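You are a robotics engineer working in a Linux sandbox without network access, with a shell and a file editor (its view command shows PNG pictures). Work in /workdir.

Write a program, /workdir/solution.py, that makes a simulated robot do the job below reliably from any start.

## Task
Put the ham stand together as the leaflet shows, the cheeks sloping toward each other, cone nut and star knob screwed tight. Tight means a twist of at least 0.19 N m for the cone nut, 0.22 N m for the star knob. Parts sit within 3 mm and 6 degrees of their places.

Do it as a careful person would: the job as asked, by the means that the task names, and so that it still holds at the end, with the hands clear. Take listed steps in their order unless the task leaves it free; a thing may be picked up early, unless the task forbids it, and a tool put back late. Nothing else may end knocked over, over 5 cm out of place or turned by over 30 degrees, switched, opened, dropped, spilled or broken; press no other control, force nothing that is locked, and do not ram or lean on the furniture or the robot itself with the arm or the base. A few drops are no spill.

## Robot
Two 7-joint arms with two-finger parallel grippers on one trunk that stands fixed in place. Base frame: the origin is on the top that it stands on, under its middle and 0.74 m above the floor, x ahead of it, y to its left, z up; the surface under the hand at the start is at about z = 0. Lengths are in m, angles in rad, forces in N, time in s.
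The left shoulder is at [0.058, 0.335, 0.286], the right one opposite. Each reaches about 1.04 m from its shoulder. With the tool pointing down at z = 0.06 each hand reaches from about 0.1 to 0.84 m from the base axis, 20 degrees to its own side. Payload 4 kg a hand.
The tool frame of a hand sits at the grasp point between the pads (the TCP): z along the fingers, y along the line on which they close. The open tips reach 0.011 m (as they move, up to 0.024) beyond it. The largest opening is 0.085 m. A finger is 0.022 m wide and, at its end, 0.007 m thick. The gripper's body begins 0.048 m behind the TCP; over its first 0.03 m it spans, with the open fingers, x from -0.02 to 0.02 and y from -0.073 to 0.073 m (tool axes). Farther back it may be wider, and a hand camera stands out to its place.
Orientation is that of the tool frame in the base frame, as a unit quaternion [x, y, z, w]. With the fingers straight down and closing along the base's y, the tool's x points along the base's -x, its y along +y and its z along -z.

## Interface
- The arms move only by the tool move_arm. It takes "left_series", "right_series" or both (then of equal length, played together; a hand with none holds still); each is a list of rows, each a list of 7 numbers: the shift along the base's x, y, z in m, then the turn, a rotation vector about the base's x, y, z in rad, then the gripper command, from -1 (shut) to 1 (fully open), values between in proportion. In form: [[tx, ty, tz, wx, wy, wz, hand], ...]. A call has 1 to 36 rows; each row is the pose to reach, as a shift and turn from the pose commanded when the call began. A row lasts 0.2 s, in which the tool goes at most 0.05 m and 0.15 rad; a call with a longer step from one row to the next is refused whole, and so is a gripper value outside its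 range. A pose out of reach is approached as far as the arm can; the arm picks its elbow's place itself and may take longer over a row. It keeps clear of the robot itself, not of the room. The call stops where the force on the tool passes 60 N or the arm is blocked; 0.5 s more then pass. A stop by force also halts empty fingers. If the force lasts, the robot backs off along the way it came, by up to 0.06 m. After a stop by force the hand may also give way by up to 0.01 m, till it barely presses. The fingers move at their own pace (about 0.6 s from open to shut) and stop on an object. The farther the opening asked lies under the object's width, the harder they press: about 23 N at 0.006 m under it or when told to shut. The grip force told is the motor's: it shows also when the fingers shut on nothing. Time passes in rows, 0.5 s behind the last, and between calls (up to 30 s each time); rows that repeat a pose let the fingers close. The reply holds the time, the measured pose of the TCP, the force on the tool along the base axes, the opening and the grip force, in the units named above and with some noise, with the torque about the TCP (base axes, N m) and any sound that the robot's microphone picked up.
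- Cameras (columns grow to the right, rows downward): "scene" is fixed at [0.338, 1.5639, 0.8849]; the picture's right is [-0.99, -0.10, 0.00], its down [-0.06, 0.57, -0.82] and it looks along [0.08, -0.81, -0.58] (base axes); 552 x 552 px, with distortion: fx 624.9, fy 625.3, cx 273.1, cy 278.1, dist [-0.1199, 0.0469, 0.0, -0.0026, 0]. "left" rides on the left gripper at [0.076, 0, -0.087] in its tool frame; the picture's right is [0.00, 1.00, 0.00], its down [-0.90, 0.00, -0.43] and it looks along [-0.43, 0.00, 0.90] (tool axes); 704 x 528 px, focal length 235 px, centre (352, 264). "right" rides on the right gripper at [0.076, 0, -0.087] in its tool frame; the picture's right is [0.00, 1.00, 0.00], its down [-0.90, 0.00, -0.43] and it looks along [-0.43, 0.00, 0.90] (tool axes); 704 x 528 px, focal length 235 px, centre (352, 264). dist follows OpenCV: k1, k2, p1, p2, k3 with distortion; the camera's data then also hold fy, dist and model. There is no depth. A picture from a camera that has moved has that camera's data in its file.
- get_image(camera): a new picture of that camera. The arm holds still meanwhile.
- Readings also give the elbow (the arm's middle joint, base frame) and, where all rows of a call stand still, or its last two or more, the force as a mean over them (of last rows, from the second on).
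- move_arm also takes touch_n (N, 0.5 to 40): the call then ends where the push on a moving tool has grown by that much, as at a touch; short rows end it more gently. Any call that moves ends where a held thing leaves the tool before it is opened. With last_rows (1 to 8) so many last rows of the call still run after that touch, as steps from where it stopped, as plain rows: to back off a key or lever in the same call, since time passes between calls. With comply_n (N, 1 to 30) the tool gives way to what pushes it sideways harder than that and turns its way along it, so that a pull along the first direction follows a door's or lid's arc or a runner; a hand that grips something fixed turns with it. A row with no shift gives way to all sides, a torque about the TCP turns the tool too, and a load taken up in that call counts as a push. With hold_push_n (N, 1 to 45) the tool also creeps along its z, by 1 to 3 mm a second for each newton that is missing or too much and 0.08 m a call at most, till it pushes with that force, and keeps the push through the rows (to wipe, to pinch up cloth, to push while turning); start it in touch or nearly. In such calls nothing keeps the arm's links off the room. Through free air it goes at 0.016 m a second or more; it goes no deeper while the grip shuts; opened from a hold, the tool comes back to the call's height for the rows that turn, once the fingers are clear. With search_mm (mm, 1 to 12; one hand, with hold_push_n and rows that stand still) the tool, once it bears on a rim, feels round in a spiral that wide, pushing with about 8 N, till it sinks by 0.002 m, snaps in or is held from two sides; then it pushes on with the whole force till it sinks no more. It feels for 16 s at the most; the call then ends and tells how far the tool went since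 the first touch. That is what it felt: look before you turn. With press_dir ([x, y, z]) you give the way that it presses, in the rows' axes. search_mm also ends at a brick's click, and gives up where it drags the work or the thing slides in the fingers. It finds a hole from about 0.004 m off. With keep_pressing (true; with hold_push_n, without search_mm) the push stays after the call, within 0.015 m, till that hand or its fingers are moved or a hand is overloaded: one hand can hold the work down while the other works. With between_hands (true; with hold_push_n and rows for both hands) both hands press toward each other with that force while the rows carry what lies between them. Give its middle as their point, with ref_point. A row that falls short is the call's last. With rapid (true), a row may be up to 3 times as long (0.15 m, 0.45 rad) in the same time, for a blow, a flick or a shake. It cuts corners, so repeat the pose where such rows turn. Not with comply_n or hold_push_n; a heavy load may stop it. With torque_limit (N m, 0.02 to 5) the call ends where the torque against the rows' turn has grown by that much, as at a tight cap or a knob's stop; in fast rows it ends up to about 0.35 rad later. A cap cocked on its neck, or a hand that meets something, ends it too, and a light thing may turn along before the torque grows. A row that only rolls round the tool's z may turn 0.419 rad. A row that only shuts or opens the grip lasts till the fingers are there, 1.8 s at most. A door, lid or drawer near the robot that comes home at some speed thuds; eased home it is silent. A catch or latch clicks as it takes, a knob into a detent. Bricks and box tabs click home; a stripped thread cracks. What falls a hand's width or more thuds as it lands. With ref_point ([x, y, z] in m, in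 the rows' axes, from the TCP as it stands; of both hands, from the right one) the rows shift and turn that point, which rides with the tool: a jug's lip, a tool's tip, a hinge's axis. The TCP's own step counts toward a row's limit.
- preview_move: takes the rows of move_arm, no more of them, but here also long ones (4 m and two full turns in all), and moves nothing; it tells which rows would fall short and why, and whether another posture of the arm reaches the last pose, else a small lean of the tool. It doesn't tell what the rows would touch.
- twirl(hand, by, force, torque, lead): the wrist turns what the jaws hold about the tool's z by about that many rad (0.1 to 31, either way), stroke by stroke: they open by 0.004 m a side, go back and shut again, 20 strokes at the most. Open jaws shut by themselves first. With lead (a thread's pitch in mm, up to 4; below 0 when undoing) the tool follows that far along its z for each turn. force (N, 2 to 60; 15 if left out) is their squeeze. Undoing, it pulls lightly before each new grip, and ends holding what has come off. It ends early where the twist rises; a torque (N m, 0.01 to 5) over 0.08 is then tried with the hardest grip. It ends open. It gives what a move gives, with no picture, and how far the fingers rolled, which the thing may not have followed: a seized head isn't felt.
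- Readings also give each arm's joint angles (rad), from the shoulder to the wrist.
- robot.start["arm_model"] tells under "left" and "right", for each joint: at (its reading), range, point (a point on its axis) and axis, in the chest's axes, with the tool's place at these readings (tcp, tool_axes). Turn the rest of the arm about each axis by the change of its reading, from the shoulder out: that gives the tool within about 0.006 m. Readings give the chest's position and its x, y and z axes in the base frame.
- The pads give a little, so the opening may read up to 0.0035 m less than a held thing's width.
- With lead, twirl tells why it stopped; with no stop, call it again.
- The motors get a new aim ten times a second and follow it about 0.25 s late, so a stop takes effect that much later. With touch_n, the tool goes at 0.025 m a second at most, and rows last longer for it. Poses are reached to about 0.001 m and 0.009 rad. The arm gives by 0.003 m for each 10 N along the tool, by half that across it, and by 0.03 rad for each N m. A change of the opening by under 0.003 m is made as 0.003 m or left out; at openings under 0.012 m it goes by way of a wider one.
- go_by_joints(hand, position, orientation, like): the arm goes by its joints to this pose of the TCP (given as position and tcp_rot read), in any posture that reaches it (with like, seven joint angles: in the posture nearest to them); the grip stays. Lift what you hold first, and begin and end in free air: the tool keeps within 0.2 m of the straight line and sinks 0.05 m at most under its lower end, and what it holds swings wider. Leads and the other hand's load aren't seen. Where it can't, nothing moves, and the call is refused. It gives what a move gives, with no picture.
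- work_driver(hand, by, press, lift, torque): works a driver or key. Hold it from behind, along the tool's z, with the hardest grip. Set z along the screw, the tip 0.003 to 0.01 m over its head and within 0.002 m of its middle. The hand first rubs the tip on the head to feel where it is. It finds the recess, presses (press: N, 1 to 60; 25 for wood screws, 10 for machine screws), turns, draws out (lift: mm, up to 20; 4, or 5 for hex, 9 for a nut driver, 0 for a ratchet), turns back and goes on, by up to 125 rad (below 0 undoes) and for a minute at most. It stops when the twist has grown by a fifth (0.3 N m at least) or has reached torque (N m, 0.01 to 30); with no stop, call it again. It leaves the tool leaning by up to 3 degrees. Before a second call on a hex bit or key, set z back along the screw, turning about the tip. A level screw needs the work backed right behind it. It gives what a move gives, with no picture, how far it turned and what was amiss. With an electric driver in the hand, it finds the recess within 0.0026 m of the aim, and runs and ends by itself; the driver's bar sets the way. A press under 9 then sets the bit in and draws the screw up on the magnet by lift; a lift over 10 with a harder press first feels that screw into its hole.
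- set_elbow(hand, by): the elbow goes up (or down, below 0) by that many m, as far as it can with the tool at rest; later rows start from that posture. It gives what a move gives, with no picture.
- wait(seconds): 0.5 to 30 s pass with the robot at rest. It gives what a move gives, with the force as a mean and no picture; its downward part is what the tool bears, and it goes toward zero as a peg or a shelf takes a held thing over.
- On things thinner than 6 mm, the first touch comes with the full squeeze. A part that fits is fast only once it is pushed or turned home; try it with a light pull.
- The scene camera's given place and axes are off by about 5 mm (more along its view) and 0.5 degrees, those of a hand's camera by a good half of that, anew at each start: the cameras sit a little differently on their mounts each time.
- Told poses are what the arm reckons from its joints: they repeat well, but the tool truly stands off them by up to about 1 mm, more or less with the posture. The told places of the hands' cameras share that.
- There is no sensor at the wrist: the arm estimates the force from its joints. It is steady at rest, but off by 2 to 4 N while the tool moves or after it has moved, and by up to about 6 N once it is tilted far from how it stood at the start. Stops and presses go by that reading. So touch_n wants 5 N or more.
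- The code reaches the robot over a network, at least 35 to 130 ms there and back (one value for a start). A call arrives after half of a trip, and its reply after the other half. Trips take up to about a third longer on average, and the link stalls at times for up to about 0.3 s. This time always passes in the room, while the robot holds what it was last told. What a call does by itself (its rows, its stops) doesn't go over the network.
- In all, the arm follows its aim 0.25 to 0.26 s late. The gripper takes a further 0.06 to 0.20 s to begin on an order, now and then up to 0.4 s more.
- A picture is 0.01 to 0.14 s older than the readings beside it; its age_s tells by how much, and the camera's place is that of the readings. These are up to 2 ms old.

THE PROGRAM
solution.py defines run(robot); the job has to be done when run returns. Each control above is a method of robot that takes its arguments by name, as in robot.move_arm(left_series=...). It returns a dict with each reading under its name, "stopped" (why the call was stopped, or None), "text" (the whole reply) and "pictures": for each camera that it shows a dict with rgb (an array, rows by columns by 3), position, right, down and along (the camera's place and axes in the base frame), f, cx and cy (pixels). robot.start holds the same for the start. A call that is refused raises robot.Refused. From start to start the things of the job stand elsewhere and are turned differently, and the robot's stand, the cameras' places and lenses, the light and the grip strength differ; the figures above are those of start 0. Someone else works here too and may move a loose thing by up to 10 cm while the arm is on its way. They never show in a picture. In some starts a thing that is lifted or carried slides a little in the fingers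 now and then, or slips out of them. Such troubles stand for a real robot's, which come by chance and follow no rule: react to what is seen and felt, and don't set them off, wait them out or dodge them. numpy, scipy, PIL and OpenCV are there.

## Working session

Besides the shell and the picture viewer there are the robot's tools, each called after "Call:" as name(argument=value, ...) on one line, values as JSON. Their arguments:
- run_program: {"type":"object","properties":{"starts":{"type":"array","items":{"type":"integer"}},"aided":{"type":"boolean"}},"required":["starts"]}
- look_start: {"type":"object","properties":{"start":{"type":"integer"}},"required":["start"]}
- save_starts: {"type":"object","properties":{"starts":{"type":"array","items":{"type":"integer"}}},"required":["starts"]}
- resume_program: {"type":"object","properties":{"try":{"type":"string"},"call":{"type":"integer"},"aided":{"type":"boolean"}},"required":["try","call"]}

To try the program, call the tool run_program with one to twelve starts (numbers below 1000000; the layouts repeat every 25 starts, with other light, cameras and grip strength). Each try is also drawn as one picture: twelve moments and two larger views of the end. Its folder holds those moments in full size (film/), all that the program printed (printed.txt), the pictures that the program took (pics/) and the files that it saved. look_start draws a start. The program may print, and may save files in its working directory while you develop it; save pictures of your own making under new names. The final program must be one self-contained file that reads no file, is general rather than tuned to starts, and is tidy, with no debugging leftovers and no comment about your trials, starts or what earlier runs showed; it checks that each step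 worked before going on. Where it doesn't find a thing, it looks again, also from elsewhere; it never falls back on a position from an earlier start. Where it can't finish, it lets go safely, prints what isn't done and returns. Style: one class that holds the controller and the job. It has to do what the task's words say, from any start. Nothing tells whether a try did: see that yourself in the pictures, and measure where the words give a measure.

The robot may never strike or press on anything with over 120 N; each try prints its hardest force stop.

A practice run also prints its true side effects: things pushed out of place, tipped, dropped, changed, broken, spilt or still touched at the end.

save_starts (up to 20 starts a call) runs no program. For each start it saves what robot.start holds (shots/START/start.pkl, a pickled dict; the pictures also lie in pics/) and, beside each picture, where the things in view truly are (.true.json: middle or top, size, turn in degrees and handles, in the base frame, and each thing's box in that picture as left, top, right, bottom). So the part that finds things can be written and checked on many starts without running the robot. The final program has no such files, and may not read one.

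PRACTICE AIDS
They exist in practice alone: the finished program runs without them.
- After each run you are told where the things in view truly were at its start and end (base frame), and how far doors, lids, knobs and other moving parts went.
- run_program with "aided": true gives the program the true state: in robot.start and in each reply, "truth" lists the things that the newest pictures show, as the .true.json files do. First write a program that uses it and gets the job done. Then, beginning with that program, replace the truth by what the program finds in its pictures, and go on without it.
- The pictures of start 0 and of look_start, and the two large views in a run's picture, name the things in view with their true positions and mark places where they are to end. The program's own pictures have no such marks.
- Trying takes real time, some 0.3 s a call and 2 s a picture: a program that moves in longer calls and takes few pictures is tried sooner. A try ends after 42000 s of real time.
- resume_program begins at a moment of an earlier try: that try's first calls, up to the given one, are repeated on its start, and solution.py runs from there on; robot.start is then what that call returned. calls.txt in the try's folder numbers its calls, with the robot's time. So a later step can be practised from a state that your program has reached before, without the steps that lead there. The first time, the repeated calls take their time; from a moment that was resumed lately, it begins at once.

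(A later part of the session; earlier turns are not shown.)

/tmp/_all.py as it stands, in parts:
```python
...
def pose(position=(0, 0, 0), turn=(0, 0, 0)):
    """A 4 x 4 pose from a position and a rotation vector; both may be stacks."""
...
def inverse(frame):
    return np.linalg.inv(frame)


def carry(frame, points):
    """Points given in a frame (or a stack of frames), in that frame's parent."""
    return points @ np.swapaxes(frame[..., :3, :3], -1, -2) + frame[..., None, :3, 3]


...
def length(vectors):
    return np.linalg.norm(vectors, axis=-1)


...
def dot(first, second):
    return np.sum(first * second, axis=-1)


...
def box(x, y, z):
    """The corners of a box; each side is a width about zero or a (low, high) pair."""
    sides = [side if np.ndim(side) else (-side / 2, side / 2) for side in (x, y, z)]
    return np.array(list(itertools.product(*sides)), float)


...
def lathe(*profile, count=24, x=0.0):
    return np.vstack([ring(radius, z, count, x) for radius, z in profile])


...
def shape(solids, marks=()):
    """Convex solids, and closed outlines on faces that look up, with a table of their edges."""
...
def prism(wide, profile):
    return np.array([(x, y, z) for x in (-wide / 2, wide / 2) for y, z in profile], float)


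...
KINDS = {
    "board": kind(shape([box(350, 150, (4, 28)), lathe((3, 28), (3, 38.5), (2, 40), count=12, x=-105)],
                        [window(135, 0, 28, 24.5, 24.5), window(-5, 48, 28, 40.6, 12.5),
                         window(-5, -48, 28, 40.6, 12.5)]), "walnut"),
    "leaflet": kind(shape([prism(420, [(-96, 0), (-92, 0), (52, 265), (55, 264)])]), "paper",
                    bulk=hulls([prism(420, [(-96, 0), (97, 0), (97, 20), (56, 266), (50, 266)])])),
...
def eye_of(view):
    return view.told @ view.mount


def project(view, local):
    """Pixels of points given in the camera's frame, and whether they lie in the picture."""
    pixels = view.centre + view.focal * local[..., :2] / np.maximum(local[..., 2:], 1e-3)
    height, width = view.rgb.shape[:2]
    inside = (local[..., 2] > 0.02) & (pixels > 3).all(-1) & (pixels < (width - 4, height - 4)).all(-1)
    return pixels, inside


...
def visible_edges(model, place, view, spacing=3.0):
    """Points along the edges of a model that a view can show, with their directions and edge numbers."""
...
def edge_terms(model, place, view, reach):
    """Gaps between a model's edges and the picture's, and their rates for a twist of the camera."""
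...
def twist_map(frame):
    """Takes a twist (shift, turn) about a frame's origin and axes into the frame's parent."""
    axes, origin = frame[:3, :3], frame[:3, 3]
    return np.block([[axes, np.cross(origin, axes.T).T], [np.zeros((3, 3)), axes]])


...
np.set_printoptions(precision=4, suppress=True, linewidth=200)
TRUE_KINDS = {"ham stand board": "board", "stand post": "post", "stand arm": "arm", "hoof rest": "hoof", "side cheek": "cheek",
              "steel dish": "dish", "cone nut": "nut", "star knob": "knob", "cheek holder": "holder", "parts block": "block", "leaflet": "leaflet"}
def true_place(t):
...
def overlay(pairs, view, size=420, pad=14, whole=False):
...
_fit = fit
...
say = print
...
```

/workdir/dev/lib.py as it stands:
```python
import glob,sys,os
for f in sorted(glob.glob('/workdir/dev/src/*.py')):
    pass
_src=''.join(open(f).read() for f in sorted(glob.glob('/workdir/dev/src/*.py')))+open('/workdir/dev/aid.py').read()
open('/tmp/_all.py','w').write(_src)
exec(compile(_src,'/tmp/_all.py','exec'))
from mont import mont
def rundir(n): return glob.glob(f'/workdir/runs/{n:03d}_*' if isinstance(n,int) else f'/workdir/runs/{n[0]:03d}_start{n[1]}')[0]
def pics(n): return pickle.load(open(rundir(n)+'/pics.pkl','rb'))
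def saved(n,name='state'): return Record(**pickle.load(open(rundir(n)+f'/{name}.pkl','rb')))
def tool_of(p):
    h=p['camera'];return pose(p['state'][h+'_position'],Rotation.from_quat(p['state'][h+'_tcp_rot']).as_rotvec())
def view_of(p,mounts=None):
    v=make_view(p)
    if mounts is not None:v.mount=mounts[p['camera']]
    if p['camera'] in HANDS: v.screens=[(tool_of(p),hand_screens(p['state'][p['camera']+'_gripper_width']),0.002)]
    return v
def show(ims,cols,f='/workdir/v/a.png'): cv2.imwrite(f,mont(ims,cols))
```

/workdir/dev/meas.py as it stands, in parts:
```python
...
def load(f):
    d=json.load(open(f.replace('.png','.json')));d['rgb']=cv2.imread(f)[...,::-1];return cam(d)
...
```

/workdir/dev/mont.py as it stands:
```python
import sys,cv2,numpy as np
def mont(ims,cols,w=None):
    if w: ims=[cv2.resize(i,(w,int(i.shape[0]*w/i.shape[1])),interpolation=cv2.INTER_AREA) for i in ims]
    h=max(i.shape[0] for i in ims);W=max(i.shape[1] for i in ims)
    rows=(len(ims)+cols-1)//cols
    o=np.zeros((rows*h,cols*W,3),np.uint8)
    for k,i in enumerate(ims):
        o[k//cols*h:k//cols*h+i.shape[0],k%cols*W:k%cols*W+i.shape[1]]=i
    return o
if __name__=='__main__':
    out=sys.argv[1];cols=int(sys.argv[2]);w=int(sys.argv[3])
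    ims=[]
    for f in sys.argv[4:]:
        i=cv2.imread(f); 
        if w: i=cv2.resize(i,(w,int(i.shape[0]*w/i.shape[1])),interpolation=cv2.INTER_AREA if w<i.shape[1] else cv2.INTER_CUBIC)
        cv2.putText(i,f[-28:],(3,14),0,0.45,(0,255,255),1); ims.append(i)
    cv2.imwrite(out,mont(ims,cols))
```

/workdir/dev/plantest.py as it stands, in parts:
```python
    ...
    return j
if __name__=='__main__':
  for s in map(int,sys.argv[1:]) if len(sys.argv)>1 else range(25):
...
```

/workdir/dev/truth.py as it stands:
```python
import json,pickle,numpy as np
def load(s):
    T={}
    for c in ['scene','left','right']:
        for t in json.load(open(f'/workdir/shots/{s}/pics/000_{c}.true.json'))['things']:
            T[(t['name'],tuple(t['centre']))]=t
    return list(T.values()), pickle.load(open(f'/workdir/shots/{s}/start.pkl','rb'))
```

```bash
cd /workdir && for s in 4 21; do echo "#### $s"; grep -v "travel \(right\|left\) True\|fit#\|touch_n': 10\|TRUTH\|touch_n': 20" runs/018_start$s/log.txt | cut -c1-330 | sed -e 's/  */ /g' -e 's/the force on the tool changed by as much.*/TOUCH/' -e 's/ T \[[^]]*\]//' -e 's/grip \[.*stop/stop/' -e "s/, 'press_dir': \[0, 0, -1\]//"; done
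```

```text
#### 4
left [0.962, 0.384, 0.206, 1.211, -0.077, 1.557, 1.552]
right [0.311, 0.199, 0.826, 1.522, -0.147, 1.48, -1.567]
===== dish 32
 plan steel dish right cost 2.21 stop None 0.0s
 [51] move_arm {'touch_n': 6} t 87.6 [0.5909, -0.2685, 0.056] F [-1.1, 1.2, 2.8] w 0.0052 41.3 stopped in row 12 (right hand): TOUCH
depth [-0.0003 -0.0004 0.0003] z[ 0.005 -0.001 1. ] yaw -0.01
RESULT [ 0.0006 -0.0003 0.0004] z[ 0.001 -0. 1. ] yaw 0.00
===== nut 54
 plan cone nut right cost 10.43 stop [0.3627 0.03 0.0132] z[ 0.866 -0.5 0. ] yaw -30.00 6.6s
 [74] move_arm {'touch_n': 5} t 132.6 [0.3718, 0.0227, 0.032] F [-1.9, 0.4, 0.0] w 0.0268 43.8 stopped in row 9 (right hand): TOUCH
 plan cone nut right cost 5.92 stop [0.38 0.02 0. ] z[0. 0. 1.] yaw 0.00 6.3s
 [86] move_arm {} t 157.9 [0.3887, 0.0199, 0.0718] F [-2.7, -0.2, -3.0] w 0.0 27.4 stopped in row 8 (right hand): the held thing left the tool; the commanded pose is now the measured one
TROUBLE the thing has left the fingers
 FIND nut
 plan cone nut right cost 6.36 stop [0.38 0.02 0. ] z[0. 0. 1.] yaw 0.00 6.8s
 FIND nut
 plan cone nut right cost 6.36 stop [0.38 0.02 0. ] z[0. 0. 1.] yaw 0.00 6.8s
 FIND nut
 plan cone nut right cost 6.36 stop [0.38 0.02 0. ] z[0. 0. 1.] yaw 0.00 8.1s
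 FIND nut
 plan cone nut right cost 6.36 stop [0.38 0.02 0. ] z[0. 0. 1.] yaw 0.00 7.3s
 FIND nut
 plan cone nut right cost 6.36 stop [0.38 0.02 0. ] z[0. 0. 1.] yaw 0.00 7.7s
 FIND nut
TROUBLE the cone nut doesn't stay where it was seen
 FIND nut
 plan cone nut right cost 6.36 stop [0.38 0.02 0. ] z[0. 0. 1.] yaw 0.00 7.6s
 FIND nut
 plan cone nut right cost 6.36 stop [0.38 0.02 0. ] z[0. 0. 1.] yaw 0.00 8.0s
 FIND nut
 plan cone nut right cost 6.36 stop [0.38 0.02 0. ] z[0. 0. 1.] yaw 0.00 8.1s
 FIND nut
 plan cone nut right cost 6.36 stop [0.38 0.02 0. ] z[0. 0. 1.] yaw 0.00 7.9s
 FIND nut
 plan cone nut right cost 6.36 stop [0.38 0.02 0. ] z[0. 0. 1.] yaw 0.00 7.9s
 FIND nut
TROUBLE the cone nut doesn't stay where it was seen
 FIND nut
===== cheek0 139
 plan first cheek right cost 0.00 stop None 0.0s
 [163] move_arm {'touch_n': 6} t 314.8 [0.5757, -0.2135, 0.0789] F [-1.4, -0.6, 0.3] w 0.0525 43.6 stopped in row 8 (right hand): TOUCH
depth [-0.0001 -0.0004 0.0183] z[0.004 0.008 1. ] yaw -0.12
 [164] move_arm {'hold_push_n': 12, 'search_mm': 3} t 322.3 [0.5747, -0.2155, 0.0588] F [-2.2, 1.1, 0.5] w 0.0525 42.6 the right tool went since the first touch: [-0.0014, -0.0019, -0.0199] | stopped in row 4 (right hand): it sank and bears again, or is held from two sides; the co
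depth [ 0.0004 0.0023 -0.0018] z[-0.013 -0.002 1. ] yaw 0.39
 [165] move_arm {'hold_push_n': 30} t 324.9 [0.5751, -0.2155, 0.0585] F [-9.2, -3.7, 30.1] w 0.0525 43.3 
depth [-0.0006 0.0013 -0.0021] z[-0.001 0.012 1. ] yaw 0.14
depth [-0.0005 0.0014 -0.0021] z[-0.004 0.007 1. ] yaw 0.14
RESULT [-0.0003 0.0011 0.0006] z[-0.001 -0.001 1. ] yaw 0.22
===== cheek1 170
 plan second cheek right cost 0.25 stop None 0.0s
 [189] move_arm {'touch_n': 6} t 363.1 [0.5177, -0.291, 0.0836] F [-3.2, 0.3, 0.1] w 0.052 44.2 stopped in row 7 (right hand): TOUCH
depth [-0.0005 0.0006 0.0202] z[ 0.003 -0.003 1. ] yaw -0.07
 [190] move_arm {'hold_push_n': 12, 'search_mm': 3} t 367.4 [0.5172, -0.2914, 0.0745] F [-2.2, -0.6, 0.3] w 0.052 43.3 the right tool went since the first touch: [-0.0002, -0.0006, -0.0088] | stopped in row 4 (right hand): it sank and bears again, or is held from two sides; the com
depth [-0.0005 -0.0012 0.0111] z[0. 0.018 1. ] yaw -0.01
 [191] move_arm {'hold_push_n': 30} t 370.0 [0.5191, -0.2897, 0.0627] F [-7.3, 1.6, 30.2] w 0.052 43.9 
depth [ 0.0002 0.0014 -0.0007] z[-0.003 0.016 1. ] yaw 0.01
depth [ 0.0003 0.0015 -0.0009] z[-0.003 0.016 1. ] yaw 0.01
RESULT [-0.0002 0.0011 0.0012] z[0.003 0.001 1. ] yaw -0.49
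===== post 196
 plan stand post right cost 0.00 stop None 0.1s
 [215] move_arm {'touch_n': 6} t 406.6 [0.4343, -0.1691, 0.1652] F [-2.0, -0.7, -0.6] w 0.0359 44.0 stopped in row 16 (right hand): TOUCH
depth [-0. -0.0002 0.0003] z[-0.004 -0.001 1. ] yaw -0.34
 [216] move_arm {'hold_push_n': 30} t 409.3 [0.4355, -0.1675, 0.165] F [-6.9, -2.5, 28.3] w 0.0359 42.9 
depth [ 0.003 -0.0003 0.0001] z[-0.01 0. 1. ] yaw -0.18
depth [ 0.0032 -0.0005 0.0001] z[-0.012 0.001 1. ] yaw -0.18
RESULT [-0.0022 0.0006 -0.0015] z[ 0.006 -0.005 1. ] yaw 0.07
===== arm 221
 plan stand arm right cost 0.42 stop None 0.0s
 [234] move_arm {} t 436.1 [0.3224, -0.0164, 0.2156] F [-1.6, 0.4, 0.3] w 0.0 27.4 heard: thud | stopped in row 9 (right hand): the held thing left the tool; the commanded pose is now the measured one
TROUBLE the thing has left the fingers
 FIND arm
 plan stand arm right cost 0.44 stop None 0.0s
 [262] move_arm {'touch_n': 6} t 475.1 [0.4346, -0.1682, 0.2049] F [-2.1, 0.7, 1.1] w 0.0359 43.1 stopped in row 21 (right hand): TOUCH
depth [ 0.0009 -0.0003 0.0005] z[0.002 0.003 1. ] yaw 0.25
 [263] move_arm {'hold_push_n': 30} t 477.7 [0.4362, -0.1674, 0.2043] F [-5.5, -1.7, 28.9] w 0.0359 43.9 
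depth [ 0.0029 -0.0012 -0.0006] z[-0.011 0.008 1. ] yaw 0.26
depth [ 0.002 -0.0012 -0.0006] z[-0.014 0.007 1. ] yaw 0.26
RESULT [ 0.0012 -0.0008 -0.0007] z[-0.01 0.001 1. ] yaw 0.48
===== knob 268
 plan star knob right cost 4.16 stop [ 0.53 -0.46 0. ] z[0. 0. 1.] yaw 0.00 14.0s
 [285] move_arm {'touch_n': 5} t 530.2 [0.5329, -0.4597, 0.0302] F [-1.8, 0.1, 0.3] w 0.0411 43.9 stopped in row 10 (right hand): TOUCH
 plan star knob right cost 0.00 stop None 0.1s
 [307] move_arm {'touch_n': 6} t 560.4 [0.433, -0.1709, 0.2329] F [-3.5, 0.2, -0.2] w 0.0411 44.1 stopped in row 9 (right hand): TOUCH
depth [ 0.0003 -0. 0.0087] z[ 0.011 -0.001 1. ] yaw 0.03
 [311] twirl {'hand': 'right', 'by': 12, 'lead': 1.0, 'force': 20, 'torque': 0.28} t 615.2 [0.4338, -0.1676, 0.2323] F [-1.9, 0.3, 0.1] w 0.0608 0.0 fingers rolled: 12.008 | strokes: 5
depth [0.002 0.0012 0.0081] z[0.011 0.024 1. ] yaw -147.54
 [313] twirl {'hand': 'right', 'by': 12, 'lead': 1.0, 'force': 20, 'torque': 0.28} t 678.3 [0.4342, -0.1678, 0.2308] F [-2.4, 0.1, 0.1] w 0.0608 0.0 fingers rolled: 12.008 | strokes: 6
depth [0.0025 0.0005 0.0066] z[0. 0.019 1. ] yaw -114.53
 [315] twirl {'hand': 'right', 'by': 12, 'lead': 1.0, 'force': 20, 'torque': 0.28} t 740.5 [0.4343, -0.1671, 0.229] F [-2.5, -0.9, 1.0] w 0.0608 0.1 fingers rolled: 12.008 | strokes: 6
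depth [0.003 0.0007 0.0048] z[0.013 0.013 1. ] yaw -81.70
 [317] twirl {'hand': 'right', 'by': 12, 'lead': 1.0, 'force': 20, 'torque': 0.28} t 757.0 [0.4344, -0.1663, 0.2292] F [-2.8, 0.2, -0.1] w 0.0611 0.0 fingers rolled: 1.606 | strokes: 3 | stopped: the twist at the wrist rose to the torque asked for
depth [0.0029 0.0017 0.005 ] z[0.029 0.013 1. ] yaw -135.04
RESULT [0.0008 0.001 0.0009] z[-0.001 0. 1. ] yaw -0.09
===== hoof 321
 plan hoof rest right cost 1.75 stop None 0.1s
 [339] move_arm {'touch_n': 6} t 790.5 [0.3899, -0.2274, 0.2553] F [-2.5, -0.1, 0.4] w 0.0616 43.7 stopped in row 14 (right hand): TOUCH
depth [-0.0006 0.0002 0.0007] z[0.003 0.005 1. ] yaw 0.32
 [340] move_arm {'hold_push_n': 30} t 793.1 [0.3912, -0.2286, 0.2392] F [-6.6, -2.5, 24.2] w 0.0619 42.2 
depth [-0.0015 0.0023 -0.0154] z[0.019 0.002 1. ] yaw 0.24
depth [-0.0014 0.0019 -0.0152] z[ 0.016 -0.001 1. ] yaw 0.07
RESULT [-0.0019 0.0019 -0. ] z[0. 0.001 1. ] yaw 0.24
#### 21
left [0.698, 0.934, 0.084, 0.195, -0.079, 2.014, 1.504]
right [-0.194, 0.19, 0.394, 1.484, -0.077, 1.477, -1.529]
===== dish 31
 plan steel dish right cost 2.21 stop None 0.1s
 [50] move_arm {'touch_n': 6} t 85.6 [0.5888, -0.1566, 0.0547] F [-1.7, -1.4, 7.2] w 0.0036 23.7 
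depth [ 0. -0.0004 0.0001] z[0.004 0.002 1. ] yaw -0.11
RESULT [ 0.0008 -0.0003 0.0002] z[-0.003 0.001 1. ] yaw -0.00
===== nut 53
 plan cone nut right cost 10.37 stop [ 0.44 -0.15 0.0132] z[0. 1. 0.] yaw 90.00 4.2s
 [65] move_arm {} t 114.3 [0.6256, -0.5349, 0.1406] F [0.7, -0.3, -0.4] w 0.0 16.3 heard: thud | stopped in row 6 (right hand): the held thing left the tool; the commanded pose is now the measured one
TROUBLE the thing has left the fingers
 FIND nut
 plan cone nut right cost 0.77 stop None 0.1s
TROUBLE the thing has left the fingers
 FIND nut
 plan cone nut right cost 0.69 stop None 0.1s
 [110] move_arm {'touch_n': 6} t 180.0 [0.6013, -0.2102, 0.0651] F [-0.2, 0.0, 0.7] w 0.0266 26.5 stopped in row 8 (right hand): TOUCH
depth [-0.0005 -0. 0.0083] z[-0.003 -0.005 1. ] yaw -0.00
 [114] twirl {'hand': 'right', 'by': 12, 'lead': 1.0, 'force': 20, 'torque': 0.28} t 238.6 [0.6019, -0.211, 0.0628] F [-0.2, 0.2, -0.2] w 0.041 0.0 fingers rolled: 12.008 | strokes: 6
depth [-0.0019 -0. 0.006 ] z[ 0.006 -0.032 0.999] yaw 31.68
 [116] twirl {'hand': 'right', 'by': 12, 'lead': 1.0, 'force': 20, 'torque': 0.28} t 286.9 [0.6023, -0.2106, 0.0605] F [-0.1, 0.1, 1.3] w 0.0418 0.0 fingers rolled: 12.008 | strokes: 5
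depth [-0.0006 -0.0004 0.0036] z[ 0.044 -0.014 0.999] yaw -116.08
 [118] twirl {'hand': 'right', 'by': 12, 'lead': 1.0, 'force': 20, 'torque': 0.28} t 344.6 [0.6017, -0.2111, 0.0583] F [0.3, 1.1, 0.0] w 0.0407 0.0 fingers rolled: 12.008 | strokes: 5
depth [-0.0014 0.0007 0.0015] z[ 0.047 -0.01 0.999] yaw -83.79
 [120] twirl {'hand': 'right', 'by': 12, 'lead': 1.0, 'force': 20, 'torque': 0.28} t 370.9 [0.6017, -0.2115, 0.0585] F [0.3, 0.6, 0.7] w 0.04 0.0 fingers rolled: 1.379 | strokes: 3 | stopped: the twist at the wrist rose to the torque asked for
depth [-0.0019 -0.0001 0.0016] z[ 0.003 -0.041 0.999] yaw 70.39
RESULT [-0.0009 -0.0002 0.0005] z[0. 0.001 1. ] yaw -0.00
===== cheek0 124
 plan first cheek right cost 0.00 stop None 0.1s
TROUBLE the thing has left the fingers
 FIND cheek0
 plan first cheek right cost 0.00 stop None 0.1s
 [160] move_arm {'touch_n': 6} t 427.0 [0.4922, -0.2208, 0.0594] F [-0.1, 1.1, 1.1] w 0.0526 26.7 stopped in row 16 (right hand): TOUCH
depth [0.0001 0.0005 0.0006] z[-0.002 -0.008 1. ] yaw -0.17
 [161] move_arm {'hold_push_n': 30} t 429.6 [0.4929, -0.2216, 0.0584] F [-7.4, -3.3, 26.8] w 0.0529 26.6 
depth [-0.0009 0.0008 -0.0004] z[0.013 0.006 1. ] yaw -0.16
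depth [-0.001 0.0009 -0.0003] z[0.012 0.003 1. ] yaw -0.16
RESULT [0. 0.0013 0.0006] z[-0.001 0.001 1. ] yaw -0.26
===== cheek1 166
 plan second cheek right cost 0.50 stop None 0.0s
 [177] travel right False [ 0.5355 -0.3001 0.1148] z[ 0.243 -0.44 -0.864] yaw -60.88 [-0.501, 1.08, 0.127, 0.883, -0.4, 0.707, 0.541] slack 2.06 cpu 3.0
TROUBLE the second cheek can't be carried to its place
 FIND cheek1
 plan second cheek right cost 0.50 stop None 0.0s
 [190] travel right False [ 0.5354 -0.2996 0.115 ] z[ 0.236 -0.439 -0.867] yaw -61.01 [-0.496, 1.079, 0.129, 0.888, -0.387, 0.7, 0.513] slack 2.10 cpu 3.0
TROUBLE the second cheek can't be carried to its place
 FIND cheek1
 plan second cheek right cost 0.50 stop None 0.0s
 [203] travel right False [ 0.5358 -0.2997 0.1142] z[ 0.237 -0.444 -0.864] yaw -61.24 [-0.476, 1.068, 0.145, 0.915, -0.382, 0.672, 0.452] slack 2.06 cpu 3.1
TROUBLE the second cheek can't be carried to its place
 FIND cheek1
===== post 206
 plan stand post right cost 0.00 stop None 0.1s
 [228] move_arm {'touch_n': 6} t 525.1 [0.3942, -0.3295, 0.1858] F [-0.4, -0.2, 0.6] w 0.036 27.1 stopped in row 7 (right hand): TOUCH
depth [-0.0005 -0.0007 0.0191] z[ 0.002 -0.001 1. ] yaw -0.06
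 [229] move_arm {'hold_push_n': 12, 'search_mm': 3} t 542.2 [0.3927, -0.3284, 0.1842] F [0.2, 0.8, 5.8] w 0.036 26.7 the right tool went since the first touch: [-0.0014, 0.001, -0.0014]
depth [-0. 0.0002 0.0175] z[ 0.01 -0.001 1. ] yaw 1.43
 [230] move_arm {'hold_push_n': 30} t 544.8 [0.3934, -0.3275, 0.1801] F [-3.6, 2.4, 28.5] w 0.036 26.7 
depth [ 0.001 -0.0013 0.0134] z[0.006 0.001 1. ] yaw 0.51
depth [ 0.0009 -0.0012 0.0134] z[0.008 0.002 1. ] yaw 0.35
RESULT [0. 0. 0.] z[0. 0. 1.] yaw 0.00
===== arm 235
 plan stand arm right cost 0.41 stop None 0.0s
TROUBLE the post isn't where it was
 FIND arm
 plan stand arm right cost 1.67 stop None 0.0s
TROUBLE the post isn't where it was
 FIND arm
TROUBLE no hand can take the stand arm to its place
 FIND arm
===== knob 277
 plan star knob right cost 0.00 stop None 0.1s
TROUBLE the post isn't where it was
 FIND knob
 plan star knob right cost 0.00 stop None 0.1s
 FIND knob
 plan star knob right cost 0.00 stop None 0.1s
 FIND knob
 plan star knob right cost 0.00 stop None 0.1s
 FIND knob
 plan star knob right cost 0.00 stop None 0.1s
 FIND knob
 plan star knob right cost 0.00 stop None 0.1s
 FIND knob
TROUBLE the star knob doesn't stay where it was seen
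 FIND knob
 plan star knob right cost 0.00 stop None 0.1s
 FIND knob
 plan star knob right cost 0.00 stop None 0.1s
 FIND knob
 plan star knob right cost 0.00 stop None 0.1s
 FIND knob
 plan star knob right cost 0.00 stop None 0.1s
 FIND knob
 plan star knob right cost 0.00 stop None 0.1s
 FIND knob
TROUBLE the star knob doesn't stay where it was seen
 FIND knob
===== hoof 343
 plan hoof rest right cost 1.75 stop None 0.1s
TROUBLE the thing has left the fingers
 FIND hoof
 plan hoof rest right cost 1.75 stop None 0.1s
TROUBLE the arm isn't where it was
 FIND hoof
 plan hoof rest right cost 1.75 stop None 0.1s
 FIND hoof
 plan hoof rest right cost 1.75 stop None 0.1s
 FIND hoof
 plan hoof rest right cost 1.75 stop None 0.1s
 FIND hoof
 plan hoof rest right cost 1.75 stop None 0.1s
 FIND hoof
 plan hoof rest right cost 1.75 stop None 0.1s
 FIND hoof
TROUBLE the hoof rest doesn't stay where it was seen
 FIND hoof
```

```bash
cd /workdir && cat dev/dims.py dev/m4.py dev/fits.py; grep -n "post" runs/018_start21/log.txt | grep -v travel | cut -c1-200 | head -24
```

```text
import sys,json,pickle
exec(open('/workdir/dev/src/a_geometry.py').read());exec(open('/workdir/dev/src/c_vision.py').read())
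from scipy.optimize import least_squares
from mont import mont
def loadpng(f):
    d=json.load(open(f.replace('.png','.json')));d['rgb']=cv2.imread(f)[...,::-1].copy();return d
def draw(model,place,view,size=480,pad=12,pts=True):
    e=visible_edges(model,place,view,1.5)
    px=project(view,carry(inverse(eye_of(view))@place,e.points))[0]
    if not len(px): return np.zeros((size,size,3),np.uint8)
    c=(px.min(0)+px.max(0))/2;s=size/((px.max(0)-px.min(0)).max()+2*pad)
    M=np.array([[s,0,size/2-s*c[0]],[0,s,size/2-s*c[1]]])
    im=cv2.warpAffine(np.ascontiguousarray(view.rgb[...,::-1]),M,(size,size),flags=cv2.INTER_CUBIC)
    if pts:
      for p in px*s+M[:,2]: cv2.circle(im,(int(p[0]*16),int(p[1]*16)),14,(0,255,0),-1,cv2.LINE_AA,4)
    return im
def fitdims(make,D,free,place,views,dof=(0,1,5),reaches=(4,3,2,2,2)):
    D=dict(D)
    for reach in reaches:
        m=make(D);T=[(v,edge_terms(m,place,v,reach)) for v in views];T=[t for t in T if t[1] is not None]
        def pl(x):
            t=np.zeros(6);t[list(dof)]=x[len(free):];return pose(place[:3,3]+t[:3]*MM,t[3:]*.01)@pose(-place[:3,3])@place
        def res(x):
            mm=make({**D,**{k:D[k]+d for k,d in zip(free,x)}});r=[]
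            assert len(mm.ends)==len(m.ends)
            for v,t in T:
                P=mm.ends[t.edge,0]*(1-t.share[:,None])+mm.ends[t.edge,1]*t.share[:,None]
                px=project(v,carry(inverse(eye_of(v))@pl(x),P))[0]
                r.append((dot(px-t.pixels,t.across)-t.gap)*np.sqrt(t.clear*t.weight))
            return np.concatenate(r+[x*.3])
        o=least_squares(res,np.zeros(len(free)+len(dof)),loss='cauchy',f_scale=reach*.25,diff_step=None,x_scale=1,jac=lambda x:np.column_stack([(res(x+.02*e)-res(x))/.02 for e in np.eye(len(x))]),max_nfev=8)
        for k,d in zip(free,o.x):D[k]+=d
        place=pl(o.x)
    print({k:round(float(D[k]),2) for k in free},place[:3,3].round(4),np.degrees(heading(place[:3,0])).round(2),'med',np.median(abs(o.fun)).round(2))
    return D,place
def at(x,y,yaw,z=0): return pose((x,y,z),(0,0,np.radians(yaw)))
def views_of(pics,mount):
    V=[make_view(p) for p in pics]
    for v in V:
        v.mount=mount
        v.screens=[(v.told,[shape([box(400,(17,200),(30,122))]).planes[0]],0)]
    return V
def mkboard(D): return shape([box(D['L'],D['W'],(0,40)),lathe((D['sr'],40),(D['sr'],D['sh']),count=12,x=D['sx'])],[window(D['px'],0,40,D['pw'],D['pw'])]+[window(D['cx'],s*D['cy'],40,D['cl'],D['cw']) for s in(1,-1)])
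BD=dict(L=350,W=150,sr=3.5,sh=52,sx=-105,px=125,pw=25,cx=-5,cy=47,cl=41,cw=12)
def mkboard(D): return shape([box(D['L'],D['W'],(0,D['T'])),lathe((D['sr'],D['T']),(D['sr'],D['sh']),count=12,x=D['sx'])],[window(D['px'],0,D['T'],D['pw'],D['pw'])]+[window(D['cx'],s*D['cy'],D['T'],D['cl'],D['cw']) for s in(1,-1)])
BD=dict(L=350,W=150,T=26,sr=3.,sh=40,sx=-105,px=135,pw=25,cx=-6,cy=48,cl=41,cw=12.6)
BD.update(sx=-105,cx=-5,pw=24.8,cl=40.8,cw=12.8)
def mkpost(D): return shape([box(36,36,(D['z1'],D['z2'])),box(24,24,(0,D['z1'])),box(D['tw'],D['tw'],(D['z2'],D['z3'])),lathe((D['sr'],D['z3']),(D['sr'],200),count=12)])
PD=dict(z1=20,z2=172,z3=188,tw=20,sr=4)
def mkarm(D): return shape([box(106,36,(0,18))],[window(D['bx'],0,18,D['bw'],D['bw']),window(D['sx'],0,18,D['sw'],D['sw'])])
AD=dict(bx=-35,bw=20.8,sx=37,sw=12.8)
def mkblock(D): return shape([box(190,80,(0,26))],[window(D['bx'],0,26,D['bw'],D['bw'])])
KD=dict(bx=-55,bw=25)
def mkknob(D):
    def lobes(r,z):
        a=(np.arange(6)[:,None]*60+np.array([-1,1])*D['la']).ravel()*np.pi/180
        return np.column_stack([r*np.cos(a),r*np.sin(a),np.full(12,z)])
    return shape([np.vstack([lobes(D['r'],D['z1']),lobes(D['r'],D['z2']),lobes(D['r']-D['ch'],28)]),lathe((D['hr'],0),(D['hr'],D['z1']))])
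ND=dict(r=21,z1=12,z2=25,ch=2,hr=13,la=7)
def mkhoof(D):
    a=np.radians([0,22.5,45,67.5,90]);S=[]
    for s in(1,-1):
        def sec(y,z,t):
            b=np.arange(10)*np.pi/5
            return np.column_stack([D['tr']*np.cos(b),s*(y+D['tr']*np.sin(b)*np.sin(t)),z-D['tr']*np.sin(b)*np.cos(t)])
        C=[sec(D['R']*np.sin(t),D['z0']+D['R']*(1-np.cos(t)),t) for t in a]+[sec(D['R'],D['top'],a[-1])]
        S+=[np.vstack(p) for p in zip(C,C[1:])]
    return shape([box(D['cx'],D['cy'],(16,D['cz'])),box(12,12,(0,16))]+S)
HD=dict(cx=18,cy=18,cz=24,tr=4,R=27,z0=27,top=78)
PD=dict(z1=20,z2=170,z3=186.5,tw=18,sr=4)
AD=dict(bx=-35,bw=18.8,sx=35,sw=12.8)
ND=dict(r=21,z1=14,z2=25,ch=3,hr=15,la=4)
HD=dict(cx=18,cy=22,cz=28,tr=4,R=27,z0=30.5,top=78)
def mkcheek(D):
    pr=[(-16,D['z1']),(16,D['z1']),(16,D['z2']),(-16+D['tw'],78),(-16,78)]
    return shape([np.array([(x,y,z) for x in(-26,26) for y,z in pr],float),box(D['tl'],(D['ty']-6,D['ty']+6),(0,D['z1']))])
CD=dict(z1=18,z2=26,tw=8,tl=40,ty=0)
def mknut(D):
    return shape([lathe((D['r'],0),(D['r'],D['z1']),count=16),lathe((D['r2'],D['z1']),(D['r3'],40),count=16)])
UD=dict(r=13.5,z1=19,r2=12,r3=2)
def mkdish(D):
    return shape([lathe((D['rb'],0),(46,D['zr']),(46,D['zt']),count=32)],[ring(D['ri'],D['zt'],32),ring(D['rf'],D['zf'],32),ring(D['rh'],D['zf'],12)])
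DD=dict(rb=28,zr=14,zt=16,ri=43,rf=26,zf=2,rh=3.4)
from dims import *
from truth import load
for s in range(25):
    T,d=load(s);b=[t for t in T if t['name']=='ham stand board'][0];P=at(*b['centre'][:2],b['yaw'])
    sh=np.array([.06,.33 if s in(0,24) else -.33])
    print(s,(length(carry(P,np.array([[-.105,0,0],[.135,0,0]]))[:,:2]-sh)).round(2),end='; ')
o=pickle.load(open('runs/005_start4/e1.pkl','rb'));mount=pickle.load(open('dev/mount4L.pkl','rb'))
V=views_of([e[2] for e in o]+[loadpng(f'runs/004_start4/pics/{k}_left.png') for k in('005','009')]+[loadpng('shots/4/pics/000_right.png'),loadpng('shots/4/pics/000_scene.png')],mount)
for v in V[-1:]:v.screens=[];v.mount=np.eye(4)
def mkleaf(D): return shape([np.array([(x,y,z) for x in(-210,210) for y,z in((D['f'],0),(D['f']+3,0),(D['t'],D['h']),(D['t']+3,D['h']))],float)])
D,P=fitdims(mkleaf,dict(f=-96,t=0,h=265),['f','t','h'],at(.31,-.540,139),[V[i] for i in(1,2,8,9)],dof=(0,5),reaches=(20,12,8,5,3))
ims=[draw(mkleaf(D),P,V[i],600) for i in(1,11)]
m=shape([lathe((42,0),(42,45)),box((-30,30),(-30,130),(75,100))])
ims+=[draw(m,np.eye(4),V[i],600,pad=70) for i in(0,1,2,6)]
cv2.imwrite('v/a.png',mont(ims,3))
import sys,glob,pickle,cv2
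from mont import mont
d=glob.glob(f'/workdir/runs/{int(sys.argv[1]):03d}_*')[0];S=pickle.load(open(d+'/fits.pkl','rb'))
a=int(sys.argv[2]) if len(sys.argv)>2 else 0;b=int(sys.argv[3]) if len(sys.argv)>3 else a+15
cv2.imwrite('/workdir/v/a.png',mont(S[a:b],5))
147:===== post 206
148:   plan stand post right cost 0.00 grip [0.    0.    0.159] z[ 0.  0. -1.] yaw 180.00 stop None 0.1s
150:     fit#38 post 0.82 [ 0.2868 -0.2456 -0.0015] z[-0.003 -0.003  1.   ] yaw 151.32 d [-0.2  2.4 -1.5] [ 0.1 -0.2  0.3]
152:     fit#39 post 0.80 [ 0.287  -0.2458  0.0441] z[-0.004  0.     1.   ] yaw 151.60 d [-0.8 -0.5  0.4] [-0.4  0.2  0.1]
153:   TRUTH [('post', [0.288, -0.248, 0.145], 152.0, 0)]
155:     fit#40 post 0.65 [ 0.3903 -0.3279  0.0633] z[0.002 0.007 1.   ] yaw 118.83 d [-1.  -0.7 -0.8] [-0.4  0.1 -0.1]
157:     fit#42 post 0.66 [ 0.3926 -0.3285  0.0344] z[-0.004 -0.003  1.   ] yaw 119.21 d [ 0.3  0.5 -0.5] [ 0.1 -0.2  0.4]
159:     fit#44 post 0.65 [ 0.3926 -0.3284  0.0343] z[-0.005 -0.003  1.   ] yaw 119.41 d [ 0.   0.1 -0.2] [-0.  -0.1  0.2]
161:     fit#46 post 0.65 [ 0.3922 -0.3298  0.035 ] z[0.001 0.005 1.   ] yaw 118.89 d [ 0.3 -0.2  0.4] [0.1 0.  0. ]
163:   TRUTH [('post', [0.394, -0.332, 0.136], 119.0, 0), ('board', [0.51, -0.264, 0.02], -151.0, 0)]
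170:   TRUTH [('post', [0.394, -0.33, 0.128], 119.0, 2)]
173:     fit#48 post 0.19 [ 0.393  -0.3269  0.0079] z[-0.     0.011  1.   ] yaw 118.00 d [0.4 2.3 1. ] [-0.5 -0.1 -0.9]
174:   TRUTH [('post', [0.325, -0.24, 0.045], -61.0, 91), ('board', [0.51, -0.264, 0.02], -151.0, 0)]
185:     fit#52 post 0.27 [ 0.3919 -0.3331  0.0075] z[ 0.001 -0.003  1.   ] yaw 118.12 d [-0.7 -3.8  0.6] [ 0.3  0.  -0.8]
186:TROUBLE the post isn't where it was
197:     fit#56 post 0.00 [ 0.3925 -0.3292  0.0069] z[0.001 0.002 1.   ] yaw 118.95 d [0. 0. 0.] [0. 0. 0.]
198:TROUBLE the post isn't where it was
213:     fit#60 post 0.25 [ 0.3954 -0.3283  0.0068] z[-0.009 -0.003  1.   ] yaw 115.91 d [ 2.8  0.9 -0.1] [ 0.3 -0.5 -3. ]
214:TROUBLE the post isn't where it was
```

```bash
cd /workdir && cat > dev/fits.py <<'E'
import sys,glob,pickle,cv2
from mont import mont
# fits.py RUN START idx...
d=f'/workdir/runs/{int(sys.argv[1]):03d}_start{sys.argv[2]}';S=pickle.load(open(d+'/fits.pkl','rb'))
idx=[]
for a in sys.argv[3:]:
    idx+=list(range(int(a.split('-')[0]),int(a.split('-')[-1])+1))
cv2.imwrite('/workdir/v/a.png',mont([S[i] for i in idx],min(5,len(idx))))
E
rm -f v/a.png; python3 - <<'E'
import sys;sys.path.insert(0,'dev')
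from lib import *
P=pics((18,21));say([p['call'] for p in P])
p=[p for p in P if 220<=p['call']<=228][-1]
st=saved((18,21),'post')
v=view_of(p,st.mounts)
cv2.imwrite('v/a.png',cv2.resize(v.rgb[130:400,200:500,::-1],None,fx=3.5,fy=3.5,interpolation=cv2.INTER_CUBIC))
E
sed -n 154,163p runs/018_start21/log.txt | cut -c1-200
```

```text
[12, 17, 22, 26, 31, 38, 44, 47, 49, 53, 58, 64, 69, 71, 72, 78, 84, 89, 91, 92, 98, 104, 107, 109, 111, 113, 115, 117, 119, 121, 124, 130, 136, 138, 139, 143, 149, 155, 157, 159, 162, 166, 171, 177, 179, 180, 184, 190, 192, 193, 197, 203, 205, 206, 211, 217, 220, 222, 224, 226, 231, 235, 241, 247, 251, 253, 254, 261, 267, 271, 273, 274, 276, 277, 284, 290, 294, 296, 297, 301, 305, 309, 313, 317, 319, 320, 324, 328, 332, 336, 340, 342, 343, 347, 353, 355, 356, 360, 366, 373, 375, 376, 383, 388, 392, 396, 401, 403, 404]
  [219] travel right True [ 0.391  -0.3287  0.2225] z[ 0.009  0.004 -1.   ] yaw -61.15 [0.155, 0.15, 0.178, 1.991, -0.035, 0.997, -1.028] slack 2.96 cpu 3.7
     fit#40 post 0.65 [ 0.3903 -0.3279  0.0633] z[0.002 0.007 1.   ] yaw 118.83 d [-1.  -0.7 -0.8] [-0.4  0.1 -0.1]
     fit#41 board 0.91 [ 0.5106 -0.2636 -0.0012] z[-0.     0.003  1.   ] yaw -151.06 d [ 1.  -1.   0.7] [-0.2  0.1  0. ]
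     fit#42 post 0.66 [ 0.3926 -0.3285  0.0344] z[-0.004 -0.003  1.   ] yaw 119.21 d [ 0.3  0.5 -0.5] [ 0.1 -0.2  0.4]
     fit#43 board 0.87 [ 0.5104 -0.2637 -0.0015] z[0.    0.002 1.   ] yaw -151.03 d [-0.2 -0.1 -0.3] [0.1 0.  0. ]
     fit#44 post 0.65 [ 0.3926 -0.3284  0.0343] z[-0.005 -0.003  1.   ] yaw 119.41 d [ 0.   0.1 -0.2] [-0.  -0.1  0.2]
     fit#45 board 0.87 [ 0.5104 -0.2637 -0.0016] z[-0.001  0.002  1.   ] yaw -151.02 d [ 0.   0.  -0.2] [-0.  -0.1  0. ]
     fit#46 post 0.65 [ 0.3922 -0.3298  0.035 ] z[0.001 0.005 1.   ] yaw 118.89 d [ 0.3 -0.2  0.4] [0.1 0.  0. ]
     fit#47 board 0.89 [ 0.5107 -0.2639 -0.0013] z[0.001 0.002 1.   ] yaw -151.05 d [ 0.3 -0.2  0.3] [-0.   0.1 -0. ]
   TRUTH [('post', [0.394, -0.332, 0.136], 119.0, 0), ('board', [0.51, -0.264, 0.02], -151.0, 0)]
```

View /workdir/v/a.png

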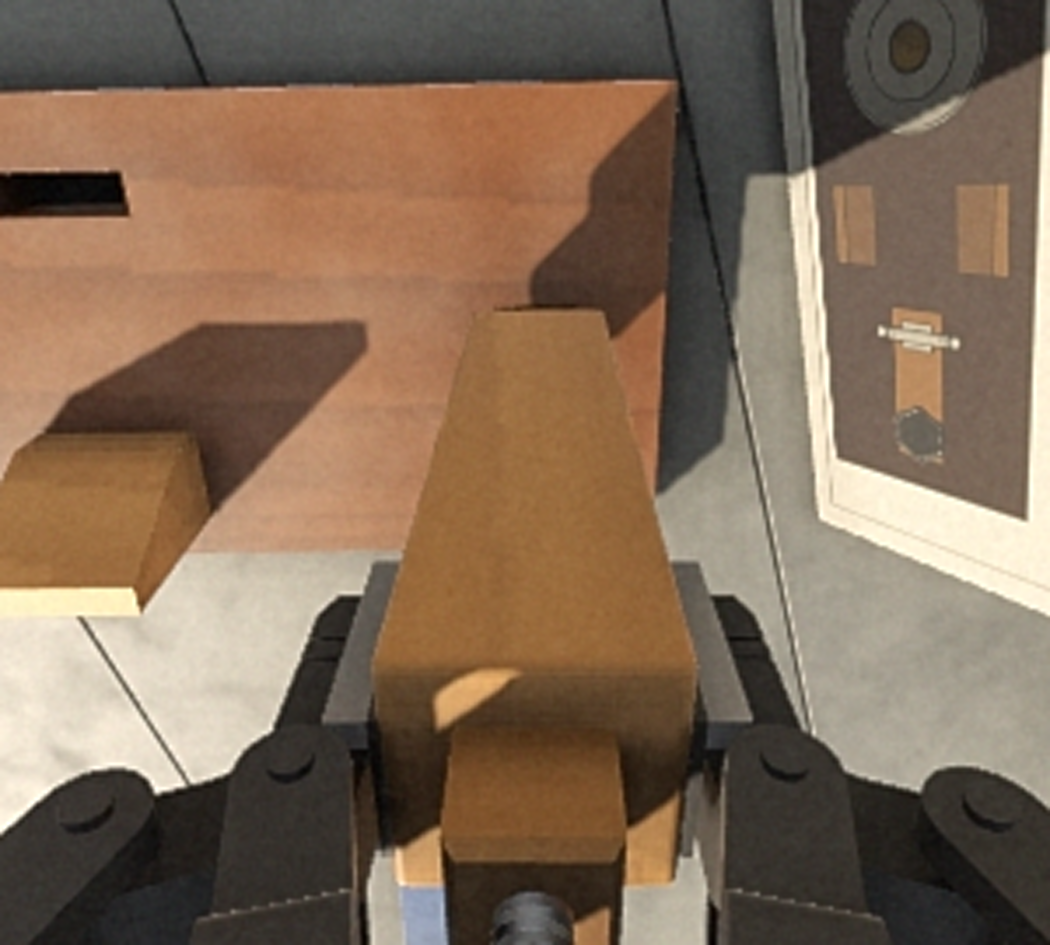

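```bash
cd /workdir && cat > dev/dims2.py <<'E'
import sys;sys.path.insert(0,'/workdir/dev')
from lib import *
from scipy.optimize import least_squares
def joint(make,D,free,groups,reaches=(3,2,2,2),free6=(1,1,1,.3,.3,1)):
    """groups: list of [place, view]; each has its own pose"""
    D=dict(D);n=len(free);free6=np.array(free6)
    for reach in reaches:
        m=make(D);T=[edge_terms(m,p,v,reach) for p,v in groups]
        ms=[make({**D,k:D[k]+.02}) for k in free]
        rows=[];g=[];w=[]
        for i,((p,v),t) in enumerate(zip(groups,T)):
            if t is None: continue
            J=np.zeros((len(t.gap),n+6*len(groups)))
            for k,mm in enumerate(ms):
                P=mm.ends[t.edge,0]*(1-t.share[:,None])+mm.ends[t.edge,1]*t.share[:,None]
                J[:,k]=dot(project(v,carry(inverse(eye_of(v))@p,P))[0]-t.pixels,t.across)/.02
            J[:,n+6*i:n+6*i+6]=t.rates@twist_map(inverse(eye_of(v))@p)*np.array([.002]*3+[.02]*3)*free6
            rows.append(J);g.append(t.gap);w.append(t.clear*t.weight)
        J,g,w=np.vstack(rows),np.concatenate(g),np.concatenate(w);x=np.zeros(J.shape[1])
        for _ in range(5):
            tr=w/(1+((g-J@x)/(.3*reach))**2)**2
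            x=np.linalg.solve(J.T*tr@J+np.eye(len(x)),J.T@(tr*g))
        for k,d in zip(free,x):D[k]+=d
        for i,G in enumerate(groups):
            s=x[n+6*i:n+6*i+6]*np.array([.002]*3+[.02]*3)*free6;G[0]=G[0]@pose(s[:3],s[3:])
    say({k:round(float(D[k]),2) for k in free},'med',np.median(abs(g-J@x)).round(2),len(groups))
    return D
def gather(runs,name,kindname,far=.3):
    G=[]
    for r in runs:
        st=saved(r,'dish')
        for p in pics(r):
            if p['camera']!='right':continue
            v=view_of(p,st.mounts)
            for t in p['truth']:
                if t['name']==name and t['tilt']<1 and length(eye_of(v)[:3,3]-t['centre'])<far:
                    pl=pose((0,0,-.0012))@true_place(t)
                    vv=Record(**vars(v));vv.screens=v.screens+[(pose((0,0,-.0012))@true_place(o),KINDS[TRUE_KINDS[o['name']]].model.planes,.001) for o in p['truth'] if o is not t and o['name'] in TRUE_KINDS and o['tilt']<3]
                    pl,s=_fit(KINDS[kindname].model,pl,[vv],(.002,.002,.002,.005,.005,.02)) if False else lib._fit(KINDS[kindname].model,pl,[vv],(.002,.002,.002,.005,.005,.02))
                    if s>.55 and len(visible_edges(KINDS[kindname].model,pl,vv).points)>60:G.append([pl,vv])
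    return G
import lib
if __name__=='__main__':
    runs=[(18,4),(18,13),(18,21)]
    G=gather(runs,'stand post','post')
    mk=lambda D: shape([box(D['w'],D['w'],(D['z1'],D['z2'])),box(D['bw'],D['bw'],(0,D['z1'])),box(D['tw'],D['tw'],(D['z2'],D['z3'])),lathe((D['sr'],D['z3']),(D['sr'],200),count=12)])
    D=joint(mk,dict(w=36,bw=24,z1=22,z2=172,z3=188,tw=18,sr=4),['bw','z1','z2','z3','tw','sr'],G)
    ims=[overlay([(mk(D),p)],v,380) for p,v in G[::max(1,len(G)//8)][:8]]
    G=gather(runs,'side cheek','cheek',.22)
    mk=lambda D: shape([prism(D['w'],[(-D['h'],D['z1']),(D['h'],D['z1']),(D['h'],D['z2']),(D['ty'],78),(-D['h'],78)]),box(D['tl'],(D['y0'],D['y1']),(0,D['z1']))])
    D=joint(mk,dict(w=52,h=16,z1=20,z2=34,ty=-7,tl=40,y0=-10,y1=2),['h','z1','z2','ty','tl','y0','y1'],G)
    ims+=[overlay([(mk(D),p)],v,380) for p,v in G[::max(1,len(G)//8)][:8]]
    show(ims,4)
E
rm -f v/a.png; python3 dev/dims2.py
```

```text
{'bw': 24.47, 'z1': 21.89, 'z2': 172.32, 'z3': 189.14, 'tw': 18.68, 'sr': 3.87} med 0.13 67
{'h': 16.01, 'z1': 19.77, 'z2': 33.88, 'ty': -6.92, 'tl': 40.18, 'y0': -9.76, 'y1': 2.17} med 0.08 42
```

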